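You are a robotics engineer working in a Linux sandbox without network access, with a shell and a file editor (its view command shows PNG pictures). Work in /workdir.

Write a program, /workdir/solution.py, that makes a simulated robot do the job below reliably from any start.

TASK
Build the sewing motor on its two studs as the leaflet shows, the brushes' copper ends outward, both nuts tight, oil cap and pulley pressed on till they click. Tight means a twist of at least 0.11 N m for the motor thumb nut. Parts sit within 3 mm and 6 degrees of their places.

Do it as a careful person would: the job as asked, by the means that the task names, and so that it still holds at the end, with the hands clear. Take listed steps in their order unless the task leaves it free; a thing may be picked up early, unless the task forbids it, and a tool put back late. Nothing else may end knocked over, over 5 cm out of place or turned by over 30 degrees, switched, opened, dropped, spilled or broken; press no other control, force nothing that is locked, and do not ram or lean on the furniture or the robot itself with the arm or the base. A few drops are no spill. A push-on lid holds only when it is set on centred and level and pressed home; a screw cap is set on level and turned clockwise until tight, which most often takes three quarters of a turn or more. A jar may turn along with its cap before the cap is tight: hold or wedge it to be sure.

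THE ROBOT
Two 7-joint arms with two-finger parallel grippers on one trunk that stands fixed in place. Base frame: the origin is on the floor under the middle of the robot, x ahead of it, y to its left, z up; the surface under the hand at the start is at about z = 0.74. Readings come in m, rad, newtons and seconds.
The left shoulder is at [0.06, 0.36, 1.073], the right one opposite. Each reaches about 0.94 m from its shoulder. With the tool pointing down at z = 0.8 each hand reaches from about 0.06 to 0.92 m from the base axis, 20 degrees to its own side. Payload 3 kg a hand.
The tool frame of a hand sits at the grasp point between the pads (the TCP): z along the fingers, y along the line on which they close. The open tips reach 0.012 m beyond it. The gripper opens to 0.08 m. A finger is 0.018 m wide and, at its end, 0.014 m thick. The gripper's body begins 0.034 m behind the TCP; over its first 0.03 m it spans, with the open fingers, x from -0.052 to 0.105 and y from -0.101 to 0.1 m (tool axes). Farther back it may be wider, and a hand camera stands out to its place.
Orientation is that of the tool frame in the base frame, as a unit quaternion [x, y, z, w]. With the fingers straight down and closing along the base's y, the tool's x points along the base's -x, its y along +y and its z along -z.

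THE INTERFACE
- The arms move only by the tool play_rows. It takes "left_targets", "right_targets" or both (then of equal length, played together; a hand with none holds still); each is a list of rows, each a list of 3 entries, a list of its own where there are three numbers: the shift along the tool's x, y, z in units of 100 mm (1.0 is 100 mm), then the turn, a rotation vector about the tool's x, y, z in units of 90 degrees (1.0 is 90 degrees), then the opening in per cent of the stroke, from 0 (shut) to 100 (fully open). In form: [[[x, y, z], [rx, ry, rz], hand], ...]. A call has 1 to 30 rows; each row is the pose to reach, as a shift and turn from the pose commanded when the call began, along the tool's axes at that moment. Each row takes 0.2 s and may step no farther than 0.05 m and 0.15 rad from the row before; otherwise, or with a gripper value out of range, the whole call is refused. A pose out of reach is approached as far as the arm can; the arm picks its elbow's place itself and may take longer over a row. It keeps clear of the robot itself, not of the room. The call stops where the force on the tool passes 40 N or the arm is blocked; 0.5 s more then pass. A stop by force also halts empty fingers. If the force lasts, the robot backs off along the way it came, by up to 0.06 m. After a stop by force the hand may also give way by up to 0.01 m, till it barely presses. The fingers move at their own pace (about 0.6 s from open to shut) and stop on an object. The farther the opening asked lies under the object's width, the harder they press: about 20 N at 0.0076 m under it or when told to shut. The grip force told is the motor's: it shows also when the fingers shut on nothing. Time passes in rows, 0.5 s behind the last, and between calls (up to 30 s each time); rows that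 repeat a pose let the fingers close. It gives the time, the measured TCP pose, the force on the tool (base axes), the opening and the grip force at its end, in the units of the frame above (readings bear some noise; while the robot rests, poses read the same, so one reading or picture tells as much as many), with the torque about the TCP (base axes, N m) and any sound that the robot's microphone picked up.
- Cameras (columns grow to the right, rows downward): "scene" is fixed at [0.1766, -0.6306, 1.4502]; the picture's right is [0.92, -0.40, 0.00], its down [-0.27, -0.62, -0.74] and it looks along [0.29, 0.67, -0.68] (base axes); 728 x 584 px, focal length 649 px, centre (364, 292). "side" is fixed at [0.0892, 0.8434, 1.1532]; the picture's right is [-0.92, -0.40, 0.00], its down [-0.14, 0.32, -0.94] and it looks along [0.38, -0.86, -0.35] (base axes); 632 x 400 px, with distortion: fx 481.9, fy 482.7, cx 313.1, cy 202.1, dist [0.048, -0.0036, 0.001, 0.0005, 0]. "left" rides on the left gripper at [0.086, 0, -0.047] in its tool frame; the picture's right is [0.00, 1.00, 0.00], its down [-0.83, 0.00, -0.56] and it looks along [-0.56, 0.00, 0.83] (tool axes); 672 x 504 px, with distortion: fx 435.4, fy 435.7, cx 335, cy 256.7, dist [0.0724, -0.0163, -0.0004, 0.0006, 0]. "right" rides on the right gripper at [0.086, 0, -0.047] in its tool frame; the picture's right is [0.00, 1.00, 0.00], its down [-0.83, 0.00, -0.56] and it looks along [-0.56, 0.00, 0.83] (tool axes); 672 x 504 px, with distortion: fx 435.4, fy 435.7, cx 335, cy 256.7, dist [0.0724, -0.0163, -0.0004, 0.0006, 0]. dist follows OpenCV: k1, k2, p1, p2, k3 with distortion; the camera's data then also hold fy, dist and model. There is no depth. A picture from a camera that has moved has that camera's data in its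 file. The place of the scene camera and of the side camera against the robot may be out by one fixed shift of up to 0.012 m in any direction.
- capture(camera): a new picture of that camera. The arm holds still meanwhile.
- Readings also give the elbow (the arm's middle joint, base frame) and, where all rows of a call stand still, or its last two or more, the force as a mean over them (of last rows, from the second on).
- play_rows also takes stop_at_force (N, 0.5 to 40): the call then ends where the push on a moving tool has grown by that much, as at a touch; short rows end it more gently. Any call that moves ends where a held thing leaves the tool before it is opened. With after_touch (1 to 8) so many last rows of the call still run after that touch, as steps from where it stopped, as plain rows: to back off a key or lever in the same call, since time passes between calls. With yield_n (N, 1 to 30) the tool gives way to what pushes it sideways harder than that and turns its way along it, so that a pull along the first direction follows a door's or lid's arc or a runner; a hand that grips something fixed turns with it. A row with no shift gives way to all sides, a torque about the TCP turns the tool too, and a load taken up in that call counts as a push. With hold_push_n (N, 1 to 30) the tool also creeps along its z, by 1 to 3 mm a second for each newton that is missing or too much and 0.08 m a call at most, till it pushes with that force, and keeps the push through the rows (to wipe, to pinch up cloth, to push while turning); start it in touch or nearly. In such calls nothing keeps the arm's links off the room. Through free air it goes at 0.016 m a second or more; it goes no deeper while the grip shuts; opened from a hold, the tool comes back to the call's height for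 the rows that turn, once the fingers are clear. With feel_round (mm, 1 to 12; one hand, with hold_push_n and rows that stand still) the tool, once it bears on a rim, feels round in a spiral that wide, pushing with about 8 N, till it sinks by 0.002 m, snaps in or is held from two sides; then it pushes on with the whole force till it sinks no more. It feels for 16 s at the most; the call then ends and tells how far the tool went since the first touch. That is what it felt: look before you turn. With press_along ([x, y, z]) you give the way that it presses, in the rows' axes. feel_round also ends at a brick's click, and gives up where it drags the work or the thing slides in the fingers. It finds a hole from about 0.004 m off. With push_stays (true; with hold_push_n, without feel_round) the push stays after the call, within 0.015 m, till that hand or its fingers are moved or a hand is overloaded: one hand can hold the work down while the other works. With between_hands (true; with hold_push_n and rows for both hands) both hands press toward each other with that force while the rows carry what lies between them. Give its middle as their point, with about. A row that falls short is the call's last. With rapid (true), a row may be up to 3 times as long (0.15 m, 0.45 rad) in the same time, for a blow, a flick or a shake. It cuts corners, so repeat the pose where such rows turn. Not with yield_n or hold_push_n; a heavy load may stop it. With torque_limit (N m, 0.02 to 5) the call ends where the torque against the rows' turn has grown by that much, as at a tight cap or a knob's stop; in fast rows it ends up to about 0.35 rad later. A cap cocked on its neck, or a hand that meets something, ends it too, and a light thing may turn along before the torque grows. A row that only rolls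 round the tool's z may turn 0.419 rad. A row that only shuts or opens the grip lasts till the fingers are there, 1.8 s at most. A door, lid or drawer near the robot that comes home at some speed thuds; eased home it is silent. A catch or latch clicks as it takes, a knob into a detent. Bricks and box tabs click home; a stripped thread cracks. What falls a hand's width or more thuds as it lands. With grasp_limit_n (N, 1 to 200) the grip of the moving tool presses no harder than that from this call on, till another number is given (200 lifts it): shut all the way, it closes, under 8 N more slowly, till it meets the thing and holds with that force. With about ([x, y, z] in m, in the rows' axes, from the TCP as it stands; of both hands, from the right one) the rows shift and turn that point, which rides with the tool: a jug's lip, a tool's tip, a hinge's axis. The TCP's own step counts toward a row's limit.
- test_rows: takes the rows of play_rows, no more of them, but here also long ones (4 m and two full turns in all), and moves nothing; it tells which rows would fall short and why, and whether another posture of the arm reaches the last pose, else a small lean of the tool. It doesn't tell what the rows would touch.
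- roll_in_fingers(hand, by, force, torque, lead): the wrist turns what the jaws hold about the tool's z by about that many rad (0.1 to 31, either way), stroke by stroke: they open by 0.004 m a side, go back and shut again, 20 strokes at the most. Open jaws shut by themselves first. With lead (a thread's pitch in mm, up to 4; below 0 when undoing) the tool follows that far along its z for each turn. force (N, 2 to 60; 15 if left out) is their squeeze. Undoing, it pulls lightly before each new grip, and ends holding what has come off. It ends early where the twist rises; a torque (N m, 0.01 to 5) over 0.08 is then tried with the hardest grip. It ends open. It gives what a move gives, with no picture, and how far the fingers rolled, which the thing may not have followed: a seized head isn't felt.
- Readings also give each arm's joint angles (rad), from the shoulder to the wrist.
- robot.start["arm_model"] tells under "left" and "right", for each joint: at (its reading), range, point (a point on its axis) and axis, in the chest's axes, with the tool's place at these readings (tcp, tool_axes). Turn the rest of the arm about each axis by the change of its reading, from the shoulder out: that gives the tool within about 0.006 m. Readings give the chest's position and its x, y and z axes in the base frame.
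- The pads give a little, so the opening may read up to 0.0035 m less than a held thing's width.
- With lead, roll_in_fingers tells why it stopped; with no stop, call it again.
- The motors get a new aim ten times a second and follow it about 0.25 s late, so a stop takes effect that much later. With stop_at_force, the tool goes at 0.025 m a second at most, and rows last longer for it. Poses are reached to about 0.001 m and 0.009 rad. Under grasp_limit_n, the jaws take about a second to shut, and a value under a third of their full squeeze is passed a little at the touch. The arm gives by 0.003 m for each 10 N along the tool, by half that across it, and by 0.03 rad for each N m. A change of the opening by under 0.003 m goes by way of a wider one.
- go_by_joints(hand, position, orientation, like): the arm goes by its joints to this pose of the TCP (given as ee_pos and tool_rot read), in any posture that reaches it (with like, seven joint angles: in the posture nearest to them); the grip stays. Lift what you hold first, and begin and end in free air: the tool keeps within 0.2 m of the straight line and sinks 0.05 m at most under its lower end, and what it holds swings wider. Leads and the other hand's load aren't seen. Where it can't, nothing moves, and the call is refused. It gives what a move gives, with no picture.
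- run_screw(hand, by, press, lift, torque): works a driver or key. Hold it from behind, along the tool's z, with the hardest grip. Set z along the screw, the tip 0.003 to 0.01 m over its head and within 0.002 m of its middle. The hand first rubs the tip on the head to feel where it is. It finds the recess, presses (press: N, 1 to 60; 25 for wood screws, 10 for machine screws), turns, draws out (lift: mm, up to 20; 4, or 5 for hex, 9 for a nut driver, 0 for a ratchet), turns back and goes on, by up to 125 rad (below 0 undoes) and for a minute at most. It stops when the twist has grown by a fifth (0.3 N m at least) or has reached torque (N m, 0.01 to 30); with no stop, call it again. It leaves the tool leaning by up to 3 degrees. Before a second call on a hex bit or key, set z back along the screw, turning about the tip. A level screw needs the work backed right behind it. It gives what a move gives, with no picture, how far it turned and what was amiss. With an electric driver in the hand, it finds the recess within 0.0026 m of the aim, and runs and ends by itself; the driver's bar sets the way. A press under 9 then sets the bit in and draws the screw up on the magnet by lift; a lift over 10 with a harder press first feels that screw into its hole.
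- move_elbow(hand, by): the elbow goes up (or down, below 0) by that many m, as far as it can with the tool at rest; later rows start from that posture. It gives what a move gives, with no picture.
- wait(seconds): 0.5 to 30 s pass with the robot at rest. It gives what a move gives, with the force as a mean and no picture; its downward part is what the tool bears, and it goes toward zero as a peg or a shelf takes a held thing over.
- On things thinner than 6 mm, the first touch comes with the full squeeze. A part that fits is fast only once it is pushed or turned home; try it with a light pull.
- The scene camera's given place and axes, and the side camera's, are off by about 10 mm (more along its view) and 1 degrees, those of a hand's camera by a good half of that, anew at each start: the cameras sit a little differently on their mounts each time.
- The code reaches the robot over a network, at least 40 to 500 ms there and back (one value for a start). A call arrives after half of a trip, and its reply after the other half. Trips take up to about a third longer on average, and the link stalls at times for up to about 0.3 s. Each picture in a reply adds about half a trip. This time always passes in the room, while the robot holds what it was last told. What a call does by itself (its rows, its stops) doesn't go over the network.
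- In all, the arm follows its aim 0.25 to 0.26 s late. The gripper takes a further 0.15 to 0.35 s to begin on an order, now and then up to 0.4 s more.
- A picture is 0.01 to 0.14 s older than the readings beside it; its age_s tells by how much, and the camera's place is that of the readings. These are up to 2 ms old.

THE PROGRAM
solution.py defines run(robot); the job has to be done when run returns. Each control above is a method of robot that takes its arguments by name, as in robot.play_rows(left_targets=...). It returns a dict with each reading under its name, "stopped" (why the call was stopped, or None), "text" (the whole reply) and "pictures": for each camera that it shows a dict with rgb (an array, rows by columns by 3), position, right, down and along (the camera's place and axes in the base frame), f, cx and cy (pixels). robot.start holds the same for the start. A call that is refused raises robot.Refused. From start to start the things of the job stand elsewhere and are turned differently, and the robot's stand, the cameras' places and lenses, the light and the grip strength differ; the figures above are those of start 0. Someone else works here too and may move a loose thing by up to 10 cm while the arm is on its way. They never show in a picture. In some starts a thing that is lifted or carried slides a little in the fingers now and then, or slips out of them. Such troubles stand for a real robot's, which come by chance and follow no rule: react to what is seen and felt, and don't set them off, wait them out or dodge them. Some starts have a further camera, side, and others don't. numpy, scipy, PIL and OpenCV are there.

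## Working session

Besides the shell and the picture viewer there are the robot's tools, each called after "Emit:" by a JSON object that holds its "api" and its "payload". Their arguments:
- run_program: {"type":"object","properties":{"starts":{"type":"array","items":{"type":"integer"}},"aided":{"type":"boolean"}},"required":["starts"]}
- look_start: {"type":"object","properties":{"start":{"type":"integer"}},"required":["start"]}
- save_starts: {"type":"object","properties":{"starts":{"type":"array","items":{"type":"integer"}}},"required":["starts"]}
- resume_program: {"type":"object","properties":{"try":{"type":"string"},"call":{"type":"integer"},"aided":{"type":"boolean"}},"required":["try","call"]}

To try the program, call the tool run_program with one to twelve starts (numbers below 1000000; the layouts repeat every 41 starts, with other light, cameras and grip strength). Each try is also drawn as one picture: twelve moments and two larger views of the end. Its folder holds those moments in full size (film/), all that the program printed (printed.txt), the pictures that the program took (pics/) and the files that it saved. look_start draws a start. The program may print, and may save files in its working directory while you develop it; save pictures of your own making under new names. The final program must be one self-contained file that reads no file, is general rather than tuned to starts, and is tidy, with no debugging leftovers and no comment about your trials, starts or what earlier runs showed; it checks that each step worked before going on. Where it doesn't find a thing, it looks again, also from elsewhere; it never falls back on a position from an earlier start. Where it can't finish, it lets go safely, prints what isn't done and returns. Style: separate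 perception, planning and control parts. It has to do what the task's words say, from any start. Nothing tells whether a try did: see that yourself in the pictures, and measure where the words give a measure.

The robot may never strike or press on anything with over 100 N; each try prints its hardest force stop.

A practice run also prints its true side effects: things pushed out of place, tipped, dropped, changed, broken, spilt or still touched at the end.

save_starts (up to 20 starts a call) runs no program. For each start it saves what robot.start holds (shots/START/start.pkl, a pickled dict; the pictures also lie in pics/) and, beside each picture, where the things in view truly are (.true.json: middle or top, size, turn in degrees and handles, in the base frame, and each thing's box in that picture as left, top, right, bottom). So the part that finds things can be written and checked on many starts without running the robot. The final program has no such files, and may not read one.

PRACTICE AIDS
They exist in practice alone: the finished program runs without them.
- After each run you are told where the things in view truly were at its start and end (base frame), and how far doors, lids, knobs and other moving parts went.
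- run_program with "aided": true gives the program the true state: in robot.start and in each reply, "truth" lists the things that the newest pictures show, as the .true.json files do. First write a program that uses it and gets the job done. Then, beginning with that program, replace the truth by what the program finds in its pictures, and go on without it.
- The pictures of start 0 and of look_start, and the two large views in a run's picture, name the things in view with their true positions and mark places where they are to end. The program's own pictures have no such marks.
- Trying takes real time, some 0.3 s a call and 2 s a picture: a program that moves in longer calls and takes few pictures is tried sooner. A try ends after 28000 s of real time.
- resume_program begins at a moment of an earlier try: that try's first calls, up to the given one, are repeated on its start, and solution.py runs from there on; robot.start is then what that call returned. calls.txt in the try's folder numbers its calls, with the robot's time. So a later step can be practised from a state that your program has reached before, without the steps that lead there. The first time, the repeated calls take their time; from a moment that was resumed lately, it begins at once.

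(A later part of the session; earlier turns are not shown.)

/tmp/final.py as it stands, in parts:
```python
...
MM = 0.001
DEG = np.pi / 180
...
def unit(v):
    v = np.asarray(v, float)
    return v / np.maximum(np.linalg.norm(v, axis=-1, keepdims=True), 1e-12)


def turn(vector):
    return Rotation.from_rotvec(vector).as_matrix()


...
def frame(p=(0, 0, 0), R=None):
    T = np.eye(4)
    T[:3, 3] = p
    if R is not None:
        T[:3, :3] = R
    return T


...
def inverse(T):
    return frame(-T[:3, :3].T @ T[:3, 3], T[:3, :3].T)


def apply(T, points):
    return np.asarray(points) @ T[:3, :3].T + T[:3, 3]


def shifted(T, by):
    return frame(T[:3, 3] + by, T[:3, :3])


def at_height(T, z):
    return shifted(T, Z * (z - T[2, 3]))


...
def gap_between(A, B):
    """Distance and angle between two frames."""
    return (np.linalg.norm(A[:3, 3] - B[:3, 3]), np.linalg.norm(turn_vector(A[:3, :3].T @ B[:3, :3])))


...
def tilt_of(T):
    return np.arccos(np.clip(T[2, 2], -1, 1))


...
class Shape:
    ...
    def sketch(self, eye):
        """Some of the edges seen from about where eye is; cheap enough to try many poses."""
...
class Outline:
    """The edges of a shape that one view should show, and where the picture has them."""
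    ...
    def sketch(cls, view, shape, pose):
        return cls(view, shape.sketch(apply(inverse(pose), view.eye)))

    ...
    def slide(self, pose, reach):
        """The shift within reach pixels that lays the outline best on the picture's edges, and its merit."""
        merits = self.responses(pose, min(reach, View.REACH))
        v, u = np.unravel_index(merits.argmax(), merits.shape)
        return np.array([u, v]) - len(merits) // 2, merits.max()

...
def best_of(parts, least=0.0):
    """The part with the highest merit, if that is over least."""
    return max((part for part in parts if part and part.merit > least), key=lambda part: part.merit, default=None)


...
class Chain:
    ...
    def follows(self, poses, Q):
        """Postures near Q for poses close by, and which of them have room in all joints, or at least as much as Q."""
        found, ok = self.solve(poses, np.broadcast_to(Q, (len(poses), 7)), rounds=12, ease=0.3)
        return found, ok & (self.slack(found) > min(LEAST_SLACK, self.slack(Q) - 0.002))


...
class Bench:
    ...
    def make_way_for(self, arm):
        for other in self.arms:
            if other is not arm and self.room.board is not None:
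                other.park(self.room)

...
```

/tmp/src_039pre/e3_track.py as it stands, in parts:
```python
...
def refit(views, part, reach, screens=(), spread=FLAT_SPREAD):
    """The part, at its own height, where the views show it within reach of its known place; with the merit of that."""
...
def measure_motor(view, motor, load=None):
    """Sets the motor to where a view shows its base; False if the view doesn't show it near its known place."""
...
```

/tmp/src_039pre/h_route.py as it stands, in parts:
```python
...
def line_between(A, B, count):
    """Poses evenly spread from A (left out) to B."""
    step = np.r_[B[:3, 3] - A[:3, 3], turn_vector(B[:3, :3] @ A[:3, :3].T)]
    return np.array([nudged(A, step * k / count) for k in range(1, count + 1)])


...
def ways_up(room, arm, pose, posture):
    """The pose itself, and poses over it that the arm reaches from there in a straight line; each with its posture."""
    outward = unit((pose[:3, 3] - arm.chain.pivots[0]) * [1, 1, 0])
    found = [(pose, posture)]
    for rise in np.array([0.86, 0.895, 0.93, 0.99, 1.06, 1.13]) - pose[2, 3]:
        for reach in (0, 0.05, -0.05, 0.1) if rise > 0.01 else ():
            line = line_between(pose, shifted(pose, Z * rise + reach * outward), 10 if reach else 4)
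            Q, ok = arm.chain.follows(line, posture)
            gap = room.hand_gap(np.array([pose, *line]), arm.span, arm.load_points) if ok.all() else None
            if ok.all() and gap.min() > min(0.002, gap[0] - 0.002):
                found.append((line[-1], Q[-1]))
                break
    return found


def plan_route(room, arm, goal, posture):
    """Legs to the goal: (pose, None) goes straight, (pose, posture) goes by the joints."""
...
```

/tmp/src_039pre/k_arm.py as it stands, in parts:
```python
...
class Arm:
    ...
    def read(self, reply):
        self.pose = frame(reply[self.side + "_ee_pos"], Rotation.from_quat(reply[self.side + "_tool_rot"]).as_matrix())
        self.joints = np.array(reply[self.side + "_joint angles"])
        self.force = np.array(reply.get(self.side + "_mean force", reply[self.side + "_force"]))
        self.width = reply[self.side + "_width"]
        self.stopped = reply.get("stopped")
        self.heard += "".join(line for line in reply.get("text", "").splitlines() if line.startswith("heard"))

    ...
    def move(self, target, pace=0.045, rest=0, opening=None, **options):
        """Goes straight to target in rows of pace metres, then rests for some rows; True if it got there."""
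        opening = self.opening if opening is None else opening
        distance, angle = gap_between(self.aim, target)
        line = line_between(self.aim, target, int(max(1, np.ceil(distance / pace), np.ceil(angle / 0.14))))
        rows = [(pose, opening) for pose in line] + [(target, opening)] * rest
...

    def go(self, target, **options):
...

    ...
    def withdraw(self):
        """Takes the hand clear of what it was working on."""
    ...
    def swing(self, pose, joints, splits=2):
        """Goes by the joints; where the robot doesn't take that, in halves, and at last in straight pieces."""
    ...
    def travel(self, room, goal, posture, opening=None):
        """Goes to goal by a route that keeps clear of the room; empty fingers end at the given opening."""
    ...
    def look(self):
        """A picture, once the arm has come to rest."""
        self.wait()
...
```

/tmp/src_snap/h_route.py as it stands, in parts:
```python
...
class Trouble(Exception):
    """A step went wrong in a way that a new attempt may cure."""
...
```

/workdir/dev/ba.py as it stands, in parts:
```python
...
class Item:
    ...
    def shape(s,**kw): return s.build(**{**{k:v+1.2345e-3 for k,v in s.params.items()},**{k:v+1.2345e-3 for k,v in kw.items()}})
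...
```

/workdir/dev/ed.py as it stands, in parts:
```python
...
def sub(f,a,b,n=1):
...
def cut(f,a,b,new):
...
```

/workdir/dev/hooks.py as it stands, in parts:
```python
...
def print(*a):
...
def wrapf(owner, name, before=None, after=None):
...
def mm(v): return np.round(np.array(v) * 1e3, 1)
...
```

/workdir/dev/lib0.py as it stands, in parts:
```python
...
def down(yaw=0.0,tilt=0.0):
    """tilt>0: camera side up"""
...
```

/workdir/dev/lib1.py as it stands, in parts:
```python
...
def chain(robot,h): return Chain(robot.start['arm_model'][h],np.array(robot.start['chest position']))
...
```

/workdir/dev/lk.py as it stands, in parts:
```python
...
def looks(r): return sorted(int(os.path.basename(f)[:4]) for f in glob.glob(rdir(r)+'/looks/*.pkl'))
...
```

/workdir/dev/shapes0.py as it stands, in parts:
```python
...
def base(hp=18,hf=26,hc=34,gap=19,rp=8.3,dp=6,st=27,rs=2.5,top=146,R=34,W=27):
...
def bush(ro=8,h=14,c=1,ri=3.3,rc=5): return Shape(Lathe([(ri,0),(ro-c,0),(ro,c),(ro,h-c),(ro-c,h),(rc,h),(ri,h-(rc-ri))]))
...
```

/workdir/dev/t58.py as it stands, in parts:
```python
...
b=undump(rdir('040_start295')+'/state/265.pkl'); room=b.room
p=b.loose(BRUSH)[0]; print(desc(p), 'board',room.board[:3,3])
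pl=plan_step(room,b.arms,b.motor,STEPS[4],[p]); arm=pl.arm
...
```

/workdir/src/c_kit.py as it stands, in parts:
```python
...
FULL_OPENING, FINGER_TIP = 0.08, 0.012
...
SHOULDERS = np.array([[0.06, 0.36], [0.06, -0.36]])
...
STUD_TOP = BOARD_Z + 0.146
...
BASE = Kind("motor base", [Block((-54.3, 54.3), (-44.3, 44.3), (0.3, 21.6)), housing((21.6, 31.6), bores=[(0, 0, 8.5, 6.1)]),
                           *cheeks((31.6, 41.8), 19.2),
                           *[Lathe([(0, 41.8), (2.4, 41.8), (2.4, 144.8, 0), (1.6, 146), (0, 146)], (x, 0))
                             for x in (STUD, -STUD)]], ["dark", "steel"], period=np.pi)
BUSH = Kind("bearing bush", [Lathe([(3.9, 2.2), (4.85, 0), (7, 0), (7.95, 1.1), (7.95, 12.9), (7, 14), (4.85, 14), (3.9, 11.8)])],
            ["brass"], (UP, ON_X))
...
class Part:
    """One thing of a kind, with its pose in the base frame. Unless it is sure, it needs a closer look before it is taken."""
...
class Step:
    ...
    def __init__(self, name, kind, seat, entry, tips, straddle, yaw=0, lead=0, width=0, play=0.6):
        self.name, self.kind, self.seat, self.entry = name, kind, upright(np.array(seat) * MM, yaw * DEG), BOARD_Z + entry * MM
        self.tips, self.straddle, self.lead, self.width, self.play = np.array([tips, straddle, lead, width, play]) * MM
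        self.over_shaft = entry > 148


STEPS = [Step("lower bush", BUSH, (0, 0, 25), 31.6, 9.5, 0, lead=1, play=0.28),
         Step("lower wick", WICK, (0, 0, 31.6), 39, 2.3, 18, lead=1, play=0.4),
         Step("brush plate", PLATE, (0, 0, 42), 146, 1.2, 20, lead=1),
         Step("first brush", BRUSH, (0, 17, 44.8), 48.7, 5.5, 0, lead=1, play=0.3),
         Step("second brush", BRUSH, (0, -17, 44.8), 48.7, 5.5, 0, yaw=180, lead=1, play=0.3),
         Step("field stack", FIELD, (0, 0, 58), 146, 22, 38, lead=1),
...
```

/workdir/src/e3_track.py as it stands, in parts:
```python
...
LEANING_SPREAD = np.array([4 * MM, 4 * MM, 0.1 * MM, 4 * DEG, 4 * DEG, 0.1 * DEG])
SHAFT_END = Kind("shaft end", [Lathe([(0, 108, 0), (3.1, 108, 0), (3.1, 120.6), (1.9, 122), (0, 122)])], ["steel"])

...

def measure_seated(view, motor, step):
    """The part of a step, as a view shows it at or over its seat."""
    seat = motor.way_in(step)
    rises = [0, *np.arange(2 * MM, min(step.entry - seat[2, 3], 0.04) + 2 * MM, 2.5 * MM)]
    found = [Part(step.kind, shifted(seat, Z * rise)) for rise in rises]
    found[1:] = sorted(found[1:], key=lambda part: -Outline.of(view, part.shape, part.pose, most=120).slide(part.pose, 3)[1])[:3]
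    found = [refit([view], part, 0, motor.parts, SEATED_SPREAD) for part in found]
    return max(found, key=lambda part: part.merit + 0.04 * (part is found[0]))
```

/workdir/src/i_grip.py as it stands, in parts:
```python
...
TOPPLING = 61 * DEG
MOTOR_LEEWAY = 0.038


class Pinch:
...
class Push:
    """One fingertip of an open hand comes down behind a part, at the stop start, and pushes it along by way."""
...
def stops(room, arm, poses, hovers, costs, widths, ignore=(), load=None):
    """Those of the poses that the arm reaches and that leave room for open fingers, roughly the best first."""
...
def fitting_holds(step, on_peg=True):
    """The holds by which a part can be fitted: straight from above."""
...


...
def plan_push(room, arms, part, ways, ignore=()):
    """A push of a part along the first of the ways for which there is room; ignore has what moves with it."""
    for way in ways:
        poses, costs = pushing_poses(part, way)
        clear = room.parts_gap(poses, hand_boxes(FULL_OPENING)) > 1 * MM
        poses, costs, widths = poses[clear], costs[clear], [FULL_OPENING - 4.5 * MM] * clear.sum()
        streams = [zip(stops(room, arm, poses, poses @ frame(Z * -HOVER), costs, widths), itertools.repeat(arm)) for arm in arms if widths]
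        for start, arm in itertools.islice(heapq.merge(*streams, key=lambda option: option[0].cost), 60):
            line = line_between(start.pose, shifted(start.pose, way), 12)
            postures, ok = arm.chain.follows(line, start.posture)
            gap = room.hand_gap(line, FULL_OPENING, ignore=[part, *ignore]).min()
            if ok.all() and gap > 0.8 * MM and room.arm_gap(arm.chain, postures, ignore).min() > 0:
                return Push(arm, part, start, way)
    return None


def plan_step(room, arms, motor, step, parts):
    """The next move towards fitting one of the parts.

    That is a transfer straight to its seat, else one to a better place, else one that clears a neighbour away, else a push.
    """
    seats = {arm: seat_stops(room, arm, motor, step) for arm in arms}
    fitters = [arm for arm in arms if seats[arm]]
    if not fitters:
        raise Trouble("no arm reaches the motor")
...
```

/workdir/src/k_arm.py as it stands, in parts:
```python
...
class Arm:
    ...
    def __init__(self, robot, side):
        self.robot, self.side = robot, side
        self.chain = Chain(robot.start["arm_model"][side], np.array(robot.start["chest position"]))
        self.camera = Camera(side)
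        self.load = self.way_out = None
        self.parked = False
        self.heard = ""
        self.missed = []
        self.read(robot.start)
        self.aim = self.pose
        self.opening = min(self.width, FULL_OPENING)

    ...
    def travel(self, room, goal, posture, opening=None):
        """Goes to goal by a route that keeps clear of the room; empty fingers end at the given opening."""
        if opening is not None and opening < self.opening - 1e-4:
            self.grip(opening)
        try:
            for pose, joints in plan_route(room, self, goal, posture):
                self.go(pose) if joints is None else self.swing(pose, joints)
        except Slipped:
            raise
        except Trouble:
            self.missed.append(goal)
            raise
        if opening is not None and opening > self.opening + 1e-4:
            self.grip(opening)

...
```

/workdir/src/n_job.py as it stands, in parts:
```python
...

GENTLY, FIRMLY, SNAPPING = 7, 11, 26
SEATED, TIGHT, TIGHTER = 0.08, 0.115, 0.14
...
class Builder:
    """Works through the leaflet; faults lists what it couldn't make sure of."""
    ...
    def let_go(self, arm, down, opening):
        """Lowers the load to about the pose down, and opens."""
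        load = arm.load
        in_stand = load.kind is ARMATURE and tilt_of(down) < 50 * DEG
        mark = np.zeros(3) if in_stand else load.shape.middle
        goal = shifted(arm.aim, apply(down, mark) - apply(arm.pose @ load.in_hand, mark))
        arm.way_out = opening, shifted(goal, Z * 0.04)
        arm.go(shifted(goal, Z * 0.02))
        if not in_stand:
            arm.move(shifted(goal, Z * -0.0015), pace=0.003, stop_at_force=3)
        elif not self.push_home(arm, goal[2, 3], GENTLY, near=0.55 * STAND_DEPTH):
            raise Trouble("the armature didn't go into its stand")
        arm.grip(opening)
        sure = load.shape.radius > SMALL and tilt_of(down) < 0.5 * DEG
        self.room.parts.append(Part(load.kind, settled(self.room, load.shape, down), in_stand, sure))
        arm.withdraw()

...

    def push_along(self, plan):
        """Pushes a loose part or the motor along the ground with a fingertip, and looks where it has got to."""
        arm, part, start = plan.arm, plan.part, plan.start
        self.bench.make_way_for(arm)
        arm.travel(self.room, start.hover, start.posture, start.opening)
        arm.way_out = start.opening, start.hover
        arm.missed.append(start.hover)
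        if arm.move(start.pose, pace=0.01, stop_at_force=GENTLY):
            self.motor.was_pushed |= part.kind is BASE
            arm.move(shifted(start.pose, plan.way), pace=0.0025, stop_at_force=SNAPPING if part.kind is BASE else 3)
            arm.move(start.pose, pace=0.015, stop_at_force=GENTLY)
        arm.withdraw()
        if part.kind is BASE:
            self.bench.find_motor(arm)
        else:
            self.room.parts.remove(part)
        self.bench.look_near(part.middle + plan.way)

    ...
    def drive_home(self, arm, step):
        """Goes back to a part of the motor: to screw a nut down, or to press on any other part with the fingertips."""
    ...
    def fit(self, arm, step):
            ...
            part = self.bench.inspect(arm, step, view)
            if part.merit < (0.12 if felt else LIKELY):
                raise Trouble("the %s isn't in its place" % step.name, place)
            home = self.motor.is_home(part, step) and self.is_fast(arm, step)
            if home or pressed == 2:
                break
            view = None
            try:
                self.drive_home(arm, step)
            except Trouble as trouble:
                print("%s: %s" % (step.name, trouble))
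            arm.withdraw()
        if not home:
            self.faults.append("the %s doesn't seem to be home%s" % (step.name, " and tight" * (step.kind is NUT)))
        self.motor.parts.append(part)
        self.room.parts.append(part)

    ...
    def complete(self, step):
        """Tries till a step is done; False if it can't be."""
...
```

View /tmp/m.png

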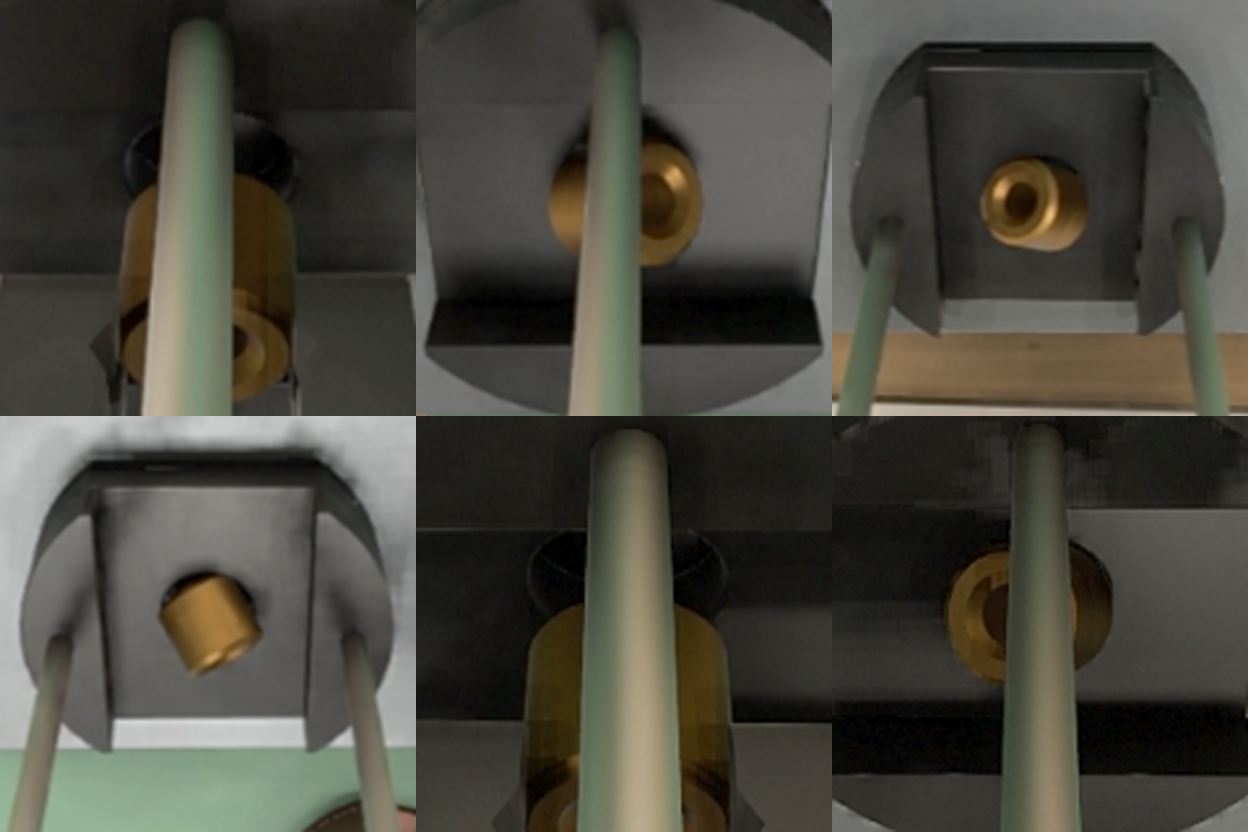

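```bash
cd /workdir; export OMP_NUM_THREADS=1 OPENBLAS_NUM_THREADS=1; python - <<'E'
exec(open('/workdir/dev/ed.py').read())
f='src/h_route.py'
sub(f,'''    """The pose itself, and poses over it that the arm reaches from there in a straight line; each with its posture."""
    outward = unit((pose[:3, 3] - arm.chain.pivots[0]) * [1, 1, 0])
''','''    """The pose itself, and poses over it that the arm reaches from there in a straight line; each with its posture.

    Near the other arm's shoulder the way up leads back to the arm's own side, and it shuns places that the arm has failed to reach.
    """
    outward = unit((pose[:3, 3] - arm.chain.pivots[0]) * [1, 1, 0])
    across = np.linalg.norm(pose[:2, 3] - SHOULDERS[0] * [1, -arm.chain.side]) < 0.33
    reaches = np.array([-0.1, -0.05, -0.15, 0] if across else [0, 0.05, -0.05, 0.1, -0.1])
''')
sub(f,'''        for reach in (0, 0.05, -0.05, 0.1) if rise > 0.01 else ():
            line = line_between(pose, shifted(pose, Z * rise + reach * outward), 10 if reach else 4)
            Q, ok = arm.chain.follows(line, posture)
''','''        for reach in reaches if rise > 0.01 else ():
            line = line_between(pose, shifted(pose, Z * rise + reach * outward), 10 if reach else 4)
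            Q, ok = arm.chain.follows(line, posture)
            ok &= all(gap_between(line[-1], other)[0] > 0.04 for other in arm.unreached)
''')
f='src/k_arm.py'
sub(f,'        self.missed = []\n','        self.missed, self.unreached = [], []\n')
sub(f,'''        try:
            for pose, joints in plan_route(room, self, goal, posture):
                self.go(pose) if joints is None else self.swing(pose, joints)
        except Slipped:
            raise
        except Trouble:
            self.missed.append(goal)
            raise
''','''        pose = goal
        try:
            for pose, joints in plan_route(room, self, goal, posture):
                self.go(pose) if joints is None else self.swing(pose, joints)
        except Slipped:
            raise
        except Trouble:
            self.missed.append(goal)
            self.unreached.append(pose)
            raise
        self.unreached = []
''')
f='src/e3_track.py'
sub(f,'''def measure_seated(view''','''def cocked_bushes(view, motor, seat):
    """The likeliest ways in which a bush lies cocked in the mouth of its bore."""
    axes = [turn(Z * bearing * DEG) @ turn(Y * tilt * DEG) for tilt in (30, 45, 60) for bearing in range(0, 360, 20)]
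    poses = [frame(apply(seat, BUSH.shape.middle) + Z * 3.5 * MM - R @ BUSH.shape.middle, R) for R in axes]
    poses.sort(key=lambda pose: -Outline.sketch(view, BUSH.shape, pose).slide(pose, 3)[1])
    found = [refit([view], Part(BUSH, pose), 0.001, motor.parts, COCKED_SPREAD) for pose in poses[:4]]
    return [bush for bush in found if tilt_of(bush.pose) > 20 * DEG and bush.merit > 0.45]


def measure_seated(view''')
sub(f,'''    return max(found, key=lambda part: part.merit + 0.04''','''    if step.may_cock and found[0].merit < 0.43:
        found += cocked_bushes(view, motor, seat)
    return max(found, key=lambda part: part.merit + 0.04''')
sub(f,'SHAFT_END =','COCKED_SPREAD = np.array([0.7 * MM, 0.7 * MM, 0.7 * MM, 8 * DEG, 8 * DEG, 8 * DEG])\nSHAFT_END =')
sub('src/c_kit.py','        self.over_shaft = entry > 148\n','        self.over_shaft = entry > 148\n        self.may_cock = kind is BUSH and not self.over_shaft\n')
f='src/i_grip.py'
sub(f,'''def plan_step(room''','''def plan_stroking(room, arm, motor, step, bush):
    """The push by which a fingertip strokes a cocked bush upright; between the studs it can only go across their line, or down."""
    seat = motor.seat(step)
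    lean = bush.pose[:3, 2] @ seat[:3, 1]
    way = seat[:3, 1] * -0.015 * np.sign(lean) * (abs(lean) > 0.2)
    poses = [at_height(shifted(seat @ hold.tool @ frame(Y * finger * (FULL_OPENING / 2 + 0.007)), -way), seat[2, 3] + 0.017 + FINGER_TIP)
             for hold in fitting_holds(step)[:2] for finger in (1, -1)]
    hovers = [at_height(pose, STUD_TOP + 0.04) for pose in poses]
    start = next(stops(room, arm, poses, hovers, 0, [WIDEST] * len(poses), motor.parts), None)
    if start is None:
        raise Trouble("no room to right the %s" % step.name)
    return Push(arm, bush, start, way)


def plan_step(room''')
sub(f,'[FULL_OPENING - 4.5 * MM] * clear.sum()','[WIDEST] * clear.sum()')
sub(f,'MOTOR_LEEWAY = 0.038\n','MOTOR_LEEWAY = 0.038\nWIDEST = FULL_OPENING - 4.5 * MM\n')
f='src/n_job.py'
cut(f,'    def push_along(self','        if part.kind is BASE:\n            self.bench.find_motor','''    def stroke(self, plan, force):
        """Makes the moves of a push, with no more than that force."""
        arm, start = plan.arm, plan.start
        self.bench.make_way_for(arm)
        arm.travel(self.room, start.hover, start.posture, start.opening)
        arm.way_out = start.opening, start.hover
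        arm.missed.append(start.hover)
        if arm.move(start.pose, pace=0.005, stop_at_force=GENTLY):
            self.motor.was_pushed |= plan.part.kind is BASE
            arm.move(shifted(start.pose, plan.way), pace=0.0025, stop_at_force=force)
            arm.move(start.pose, pace=0.015, stop_at_force=GENTLY)
        arm.withdraw()

    def push_along(self, plan):
        """Pushes a loose part or the motor along the ground, and looks where it has got to."""
        arm, part = plan.arm, plan.part
        self.stroke(plan, SNAPPING if part.kind is BASE else LIGHTLY)
''')
sub(f,'GENTLY, FIRMLY, SNAPPING = 7, 11, 26','LIGHTLY, GENTLY, FIRMLY, SNAPPING = 3, 7, 11, 26')
sub(f,'pace=0.003, stop_at_force=3)','pace=0.003, stop_at_force=LIGHTLY)')
sub(f,'''            try:
                self.drive_home(arm, step)
''','''            try:
                if step.may_cock:
                    self.stroke(plan_stroking(self.room, arm, self.motor, step, part), GENTLY)
                else:
                    self.drive_home(arm, step)
''')
E
cat > dev/x_cock.py <<'E'
def build(bench):
    b = Builder(bench); rng = np.random.default_rng(int(bench.arms[0].robot.start['left_ee_pos'][0] * 1e5) + int(bench.motor.base.pose[0,3]*1e6))
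    r, a = rng.uniform(0.9, 1.6), rng.uniform(0, 6.28)
    off = bench.motor.base.pose[:3, :3] @ (turn(Z * a) @ X * r * MM)
    print('OFFSET', np.round(turn(Z * a) @ X * r, 2))
    f = Builder.sight_motor
    def g(s, arm, st):
        m, seen = f(s, arm, st); return m + off, seen
    Builder.sight_motor = g
    print('RESULT', b.complete(STEPS[0]), b.faults)
wrapf(G, 'plan_stroking', after=lambda p, room, arm, m, st, bush: print('STROKE axis', bush.pose[:3, 2] @ m.base.pose[:3, :3], 'way', mm(p.way @ m.base.pose[:3, :3]), 'tcp', mm(apply(inverse(m.base.pose), p.start.pose[:3, 3]))))
def final_looks(spy): pass
E
bash dev/build.sh dev dev/x_cock.py
cat > dev/t60.py <<'E'
exec(open('/workdir/dev/lk.py').read().split("if __name__")[0])
import re
for d in sorted(glob.glob('/workdir/runs/040_*')+glob.glob('/workdir/runs/038_*')):
    r=os.path.basename(d); L=looks(r); out=[]
    for l in open(d+'/log.txt'):
        if '== lower wick' in l: break
        if 'seated' in l:
            n=max(k for k in L if k<=int(l[1:5])); v=look(r,n); measure_motor(v,v.motor); p=measure_seated(v,v.motor,STEPS[0])
            c=best_of(cocked_bushes(v,v.motor,v.motor.seat(STEPS[0])))
            out.append('t%.0f m%.2f %s'%(tilt_of(p.pose)/DEG,p.merit,'(cocked m%.2f %s)'%(c.merit,np.round(c.pose[:3,2]@v.motor.base.pose[:3,:3],2)) if c else ''))
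    print(r,*out)
E
python dev/t60.py 2>&1 | tail -30; rm -f log.txt; sed -i 's/^p=b.loose(BRUSH)/for a in b.arms: a.unreached=[]\nb.motor.was_pushed=False\np=b.loose(BRUSH)/' dev/t58.py; python dev/t58.py | tail -4; rm -f log.txt
```

```text
3111 solution.py
038_start246 t2 m0.57 
038_start247 t0 m0.64 
038_start248 t1 m0.62 
038_start251 t1 m0.56 
038_start252 t1 m0.66 
038_start257 t1 m0.50 
038_start258 t41 m0.50 (cocked m0.50 [0.48 0.44 0.76])
038_start263 t1 m0.58 
038_start269 t1 m0.63 
038_start274 t1 m0.53 
038_start283 t1 m0.52 
038_start285 t1 m0.63 
040_start295 t1 m0.54 
040_start296 t0 m0.52 
040_start297 t1 m0.52 
040_start301 t0 m0.47 
040_start303 t1 m0.57 
040_start306 t1 m0.65 
040_start311 t0 m0.61 
040_start312 t55 m0.50 (cocked m0.50 [-0.38  0.73  0.57]) t53 m0.68 (cocked m0.68 [-0.51  0.61  0.6 ]) t58 m0.48 (cocked m0.48 [0.82 0.22 0.54])
040_start313 t1 m0.53 
040_start314 t1 m0.58 
040_start316 t2 m0.59 
040_start317 t0 m0.61 
[0.2697 0.2974 0.86  ] None
[ 0.3696 -0.0726  0.86  ] [ 0.7481  0.0614  0.0003  2.6579  0.0001  0.4224 -0.2439]
[ 0.3696 -0.0726  0.806 ] None
left [0.4816 0.0863 0.9432] [0.35 0.66 1.13]
```

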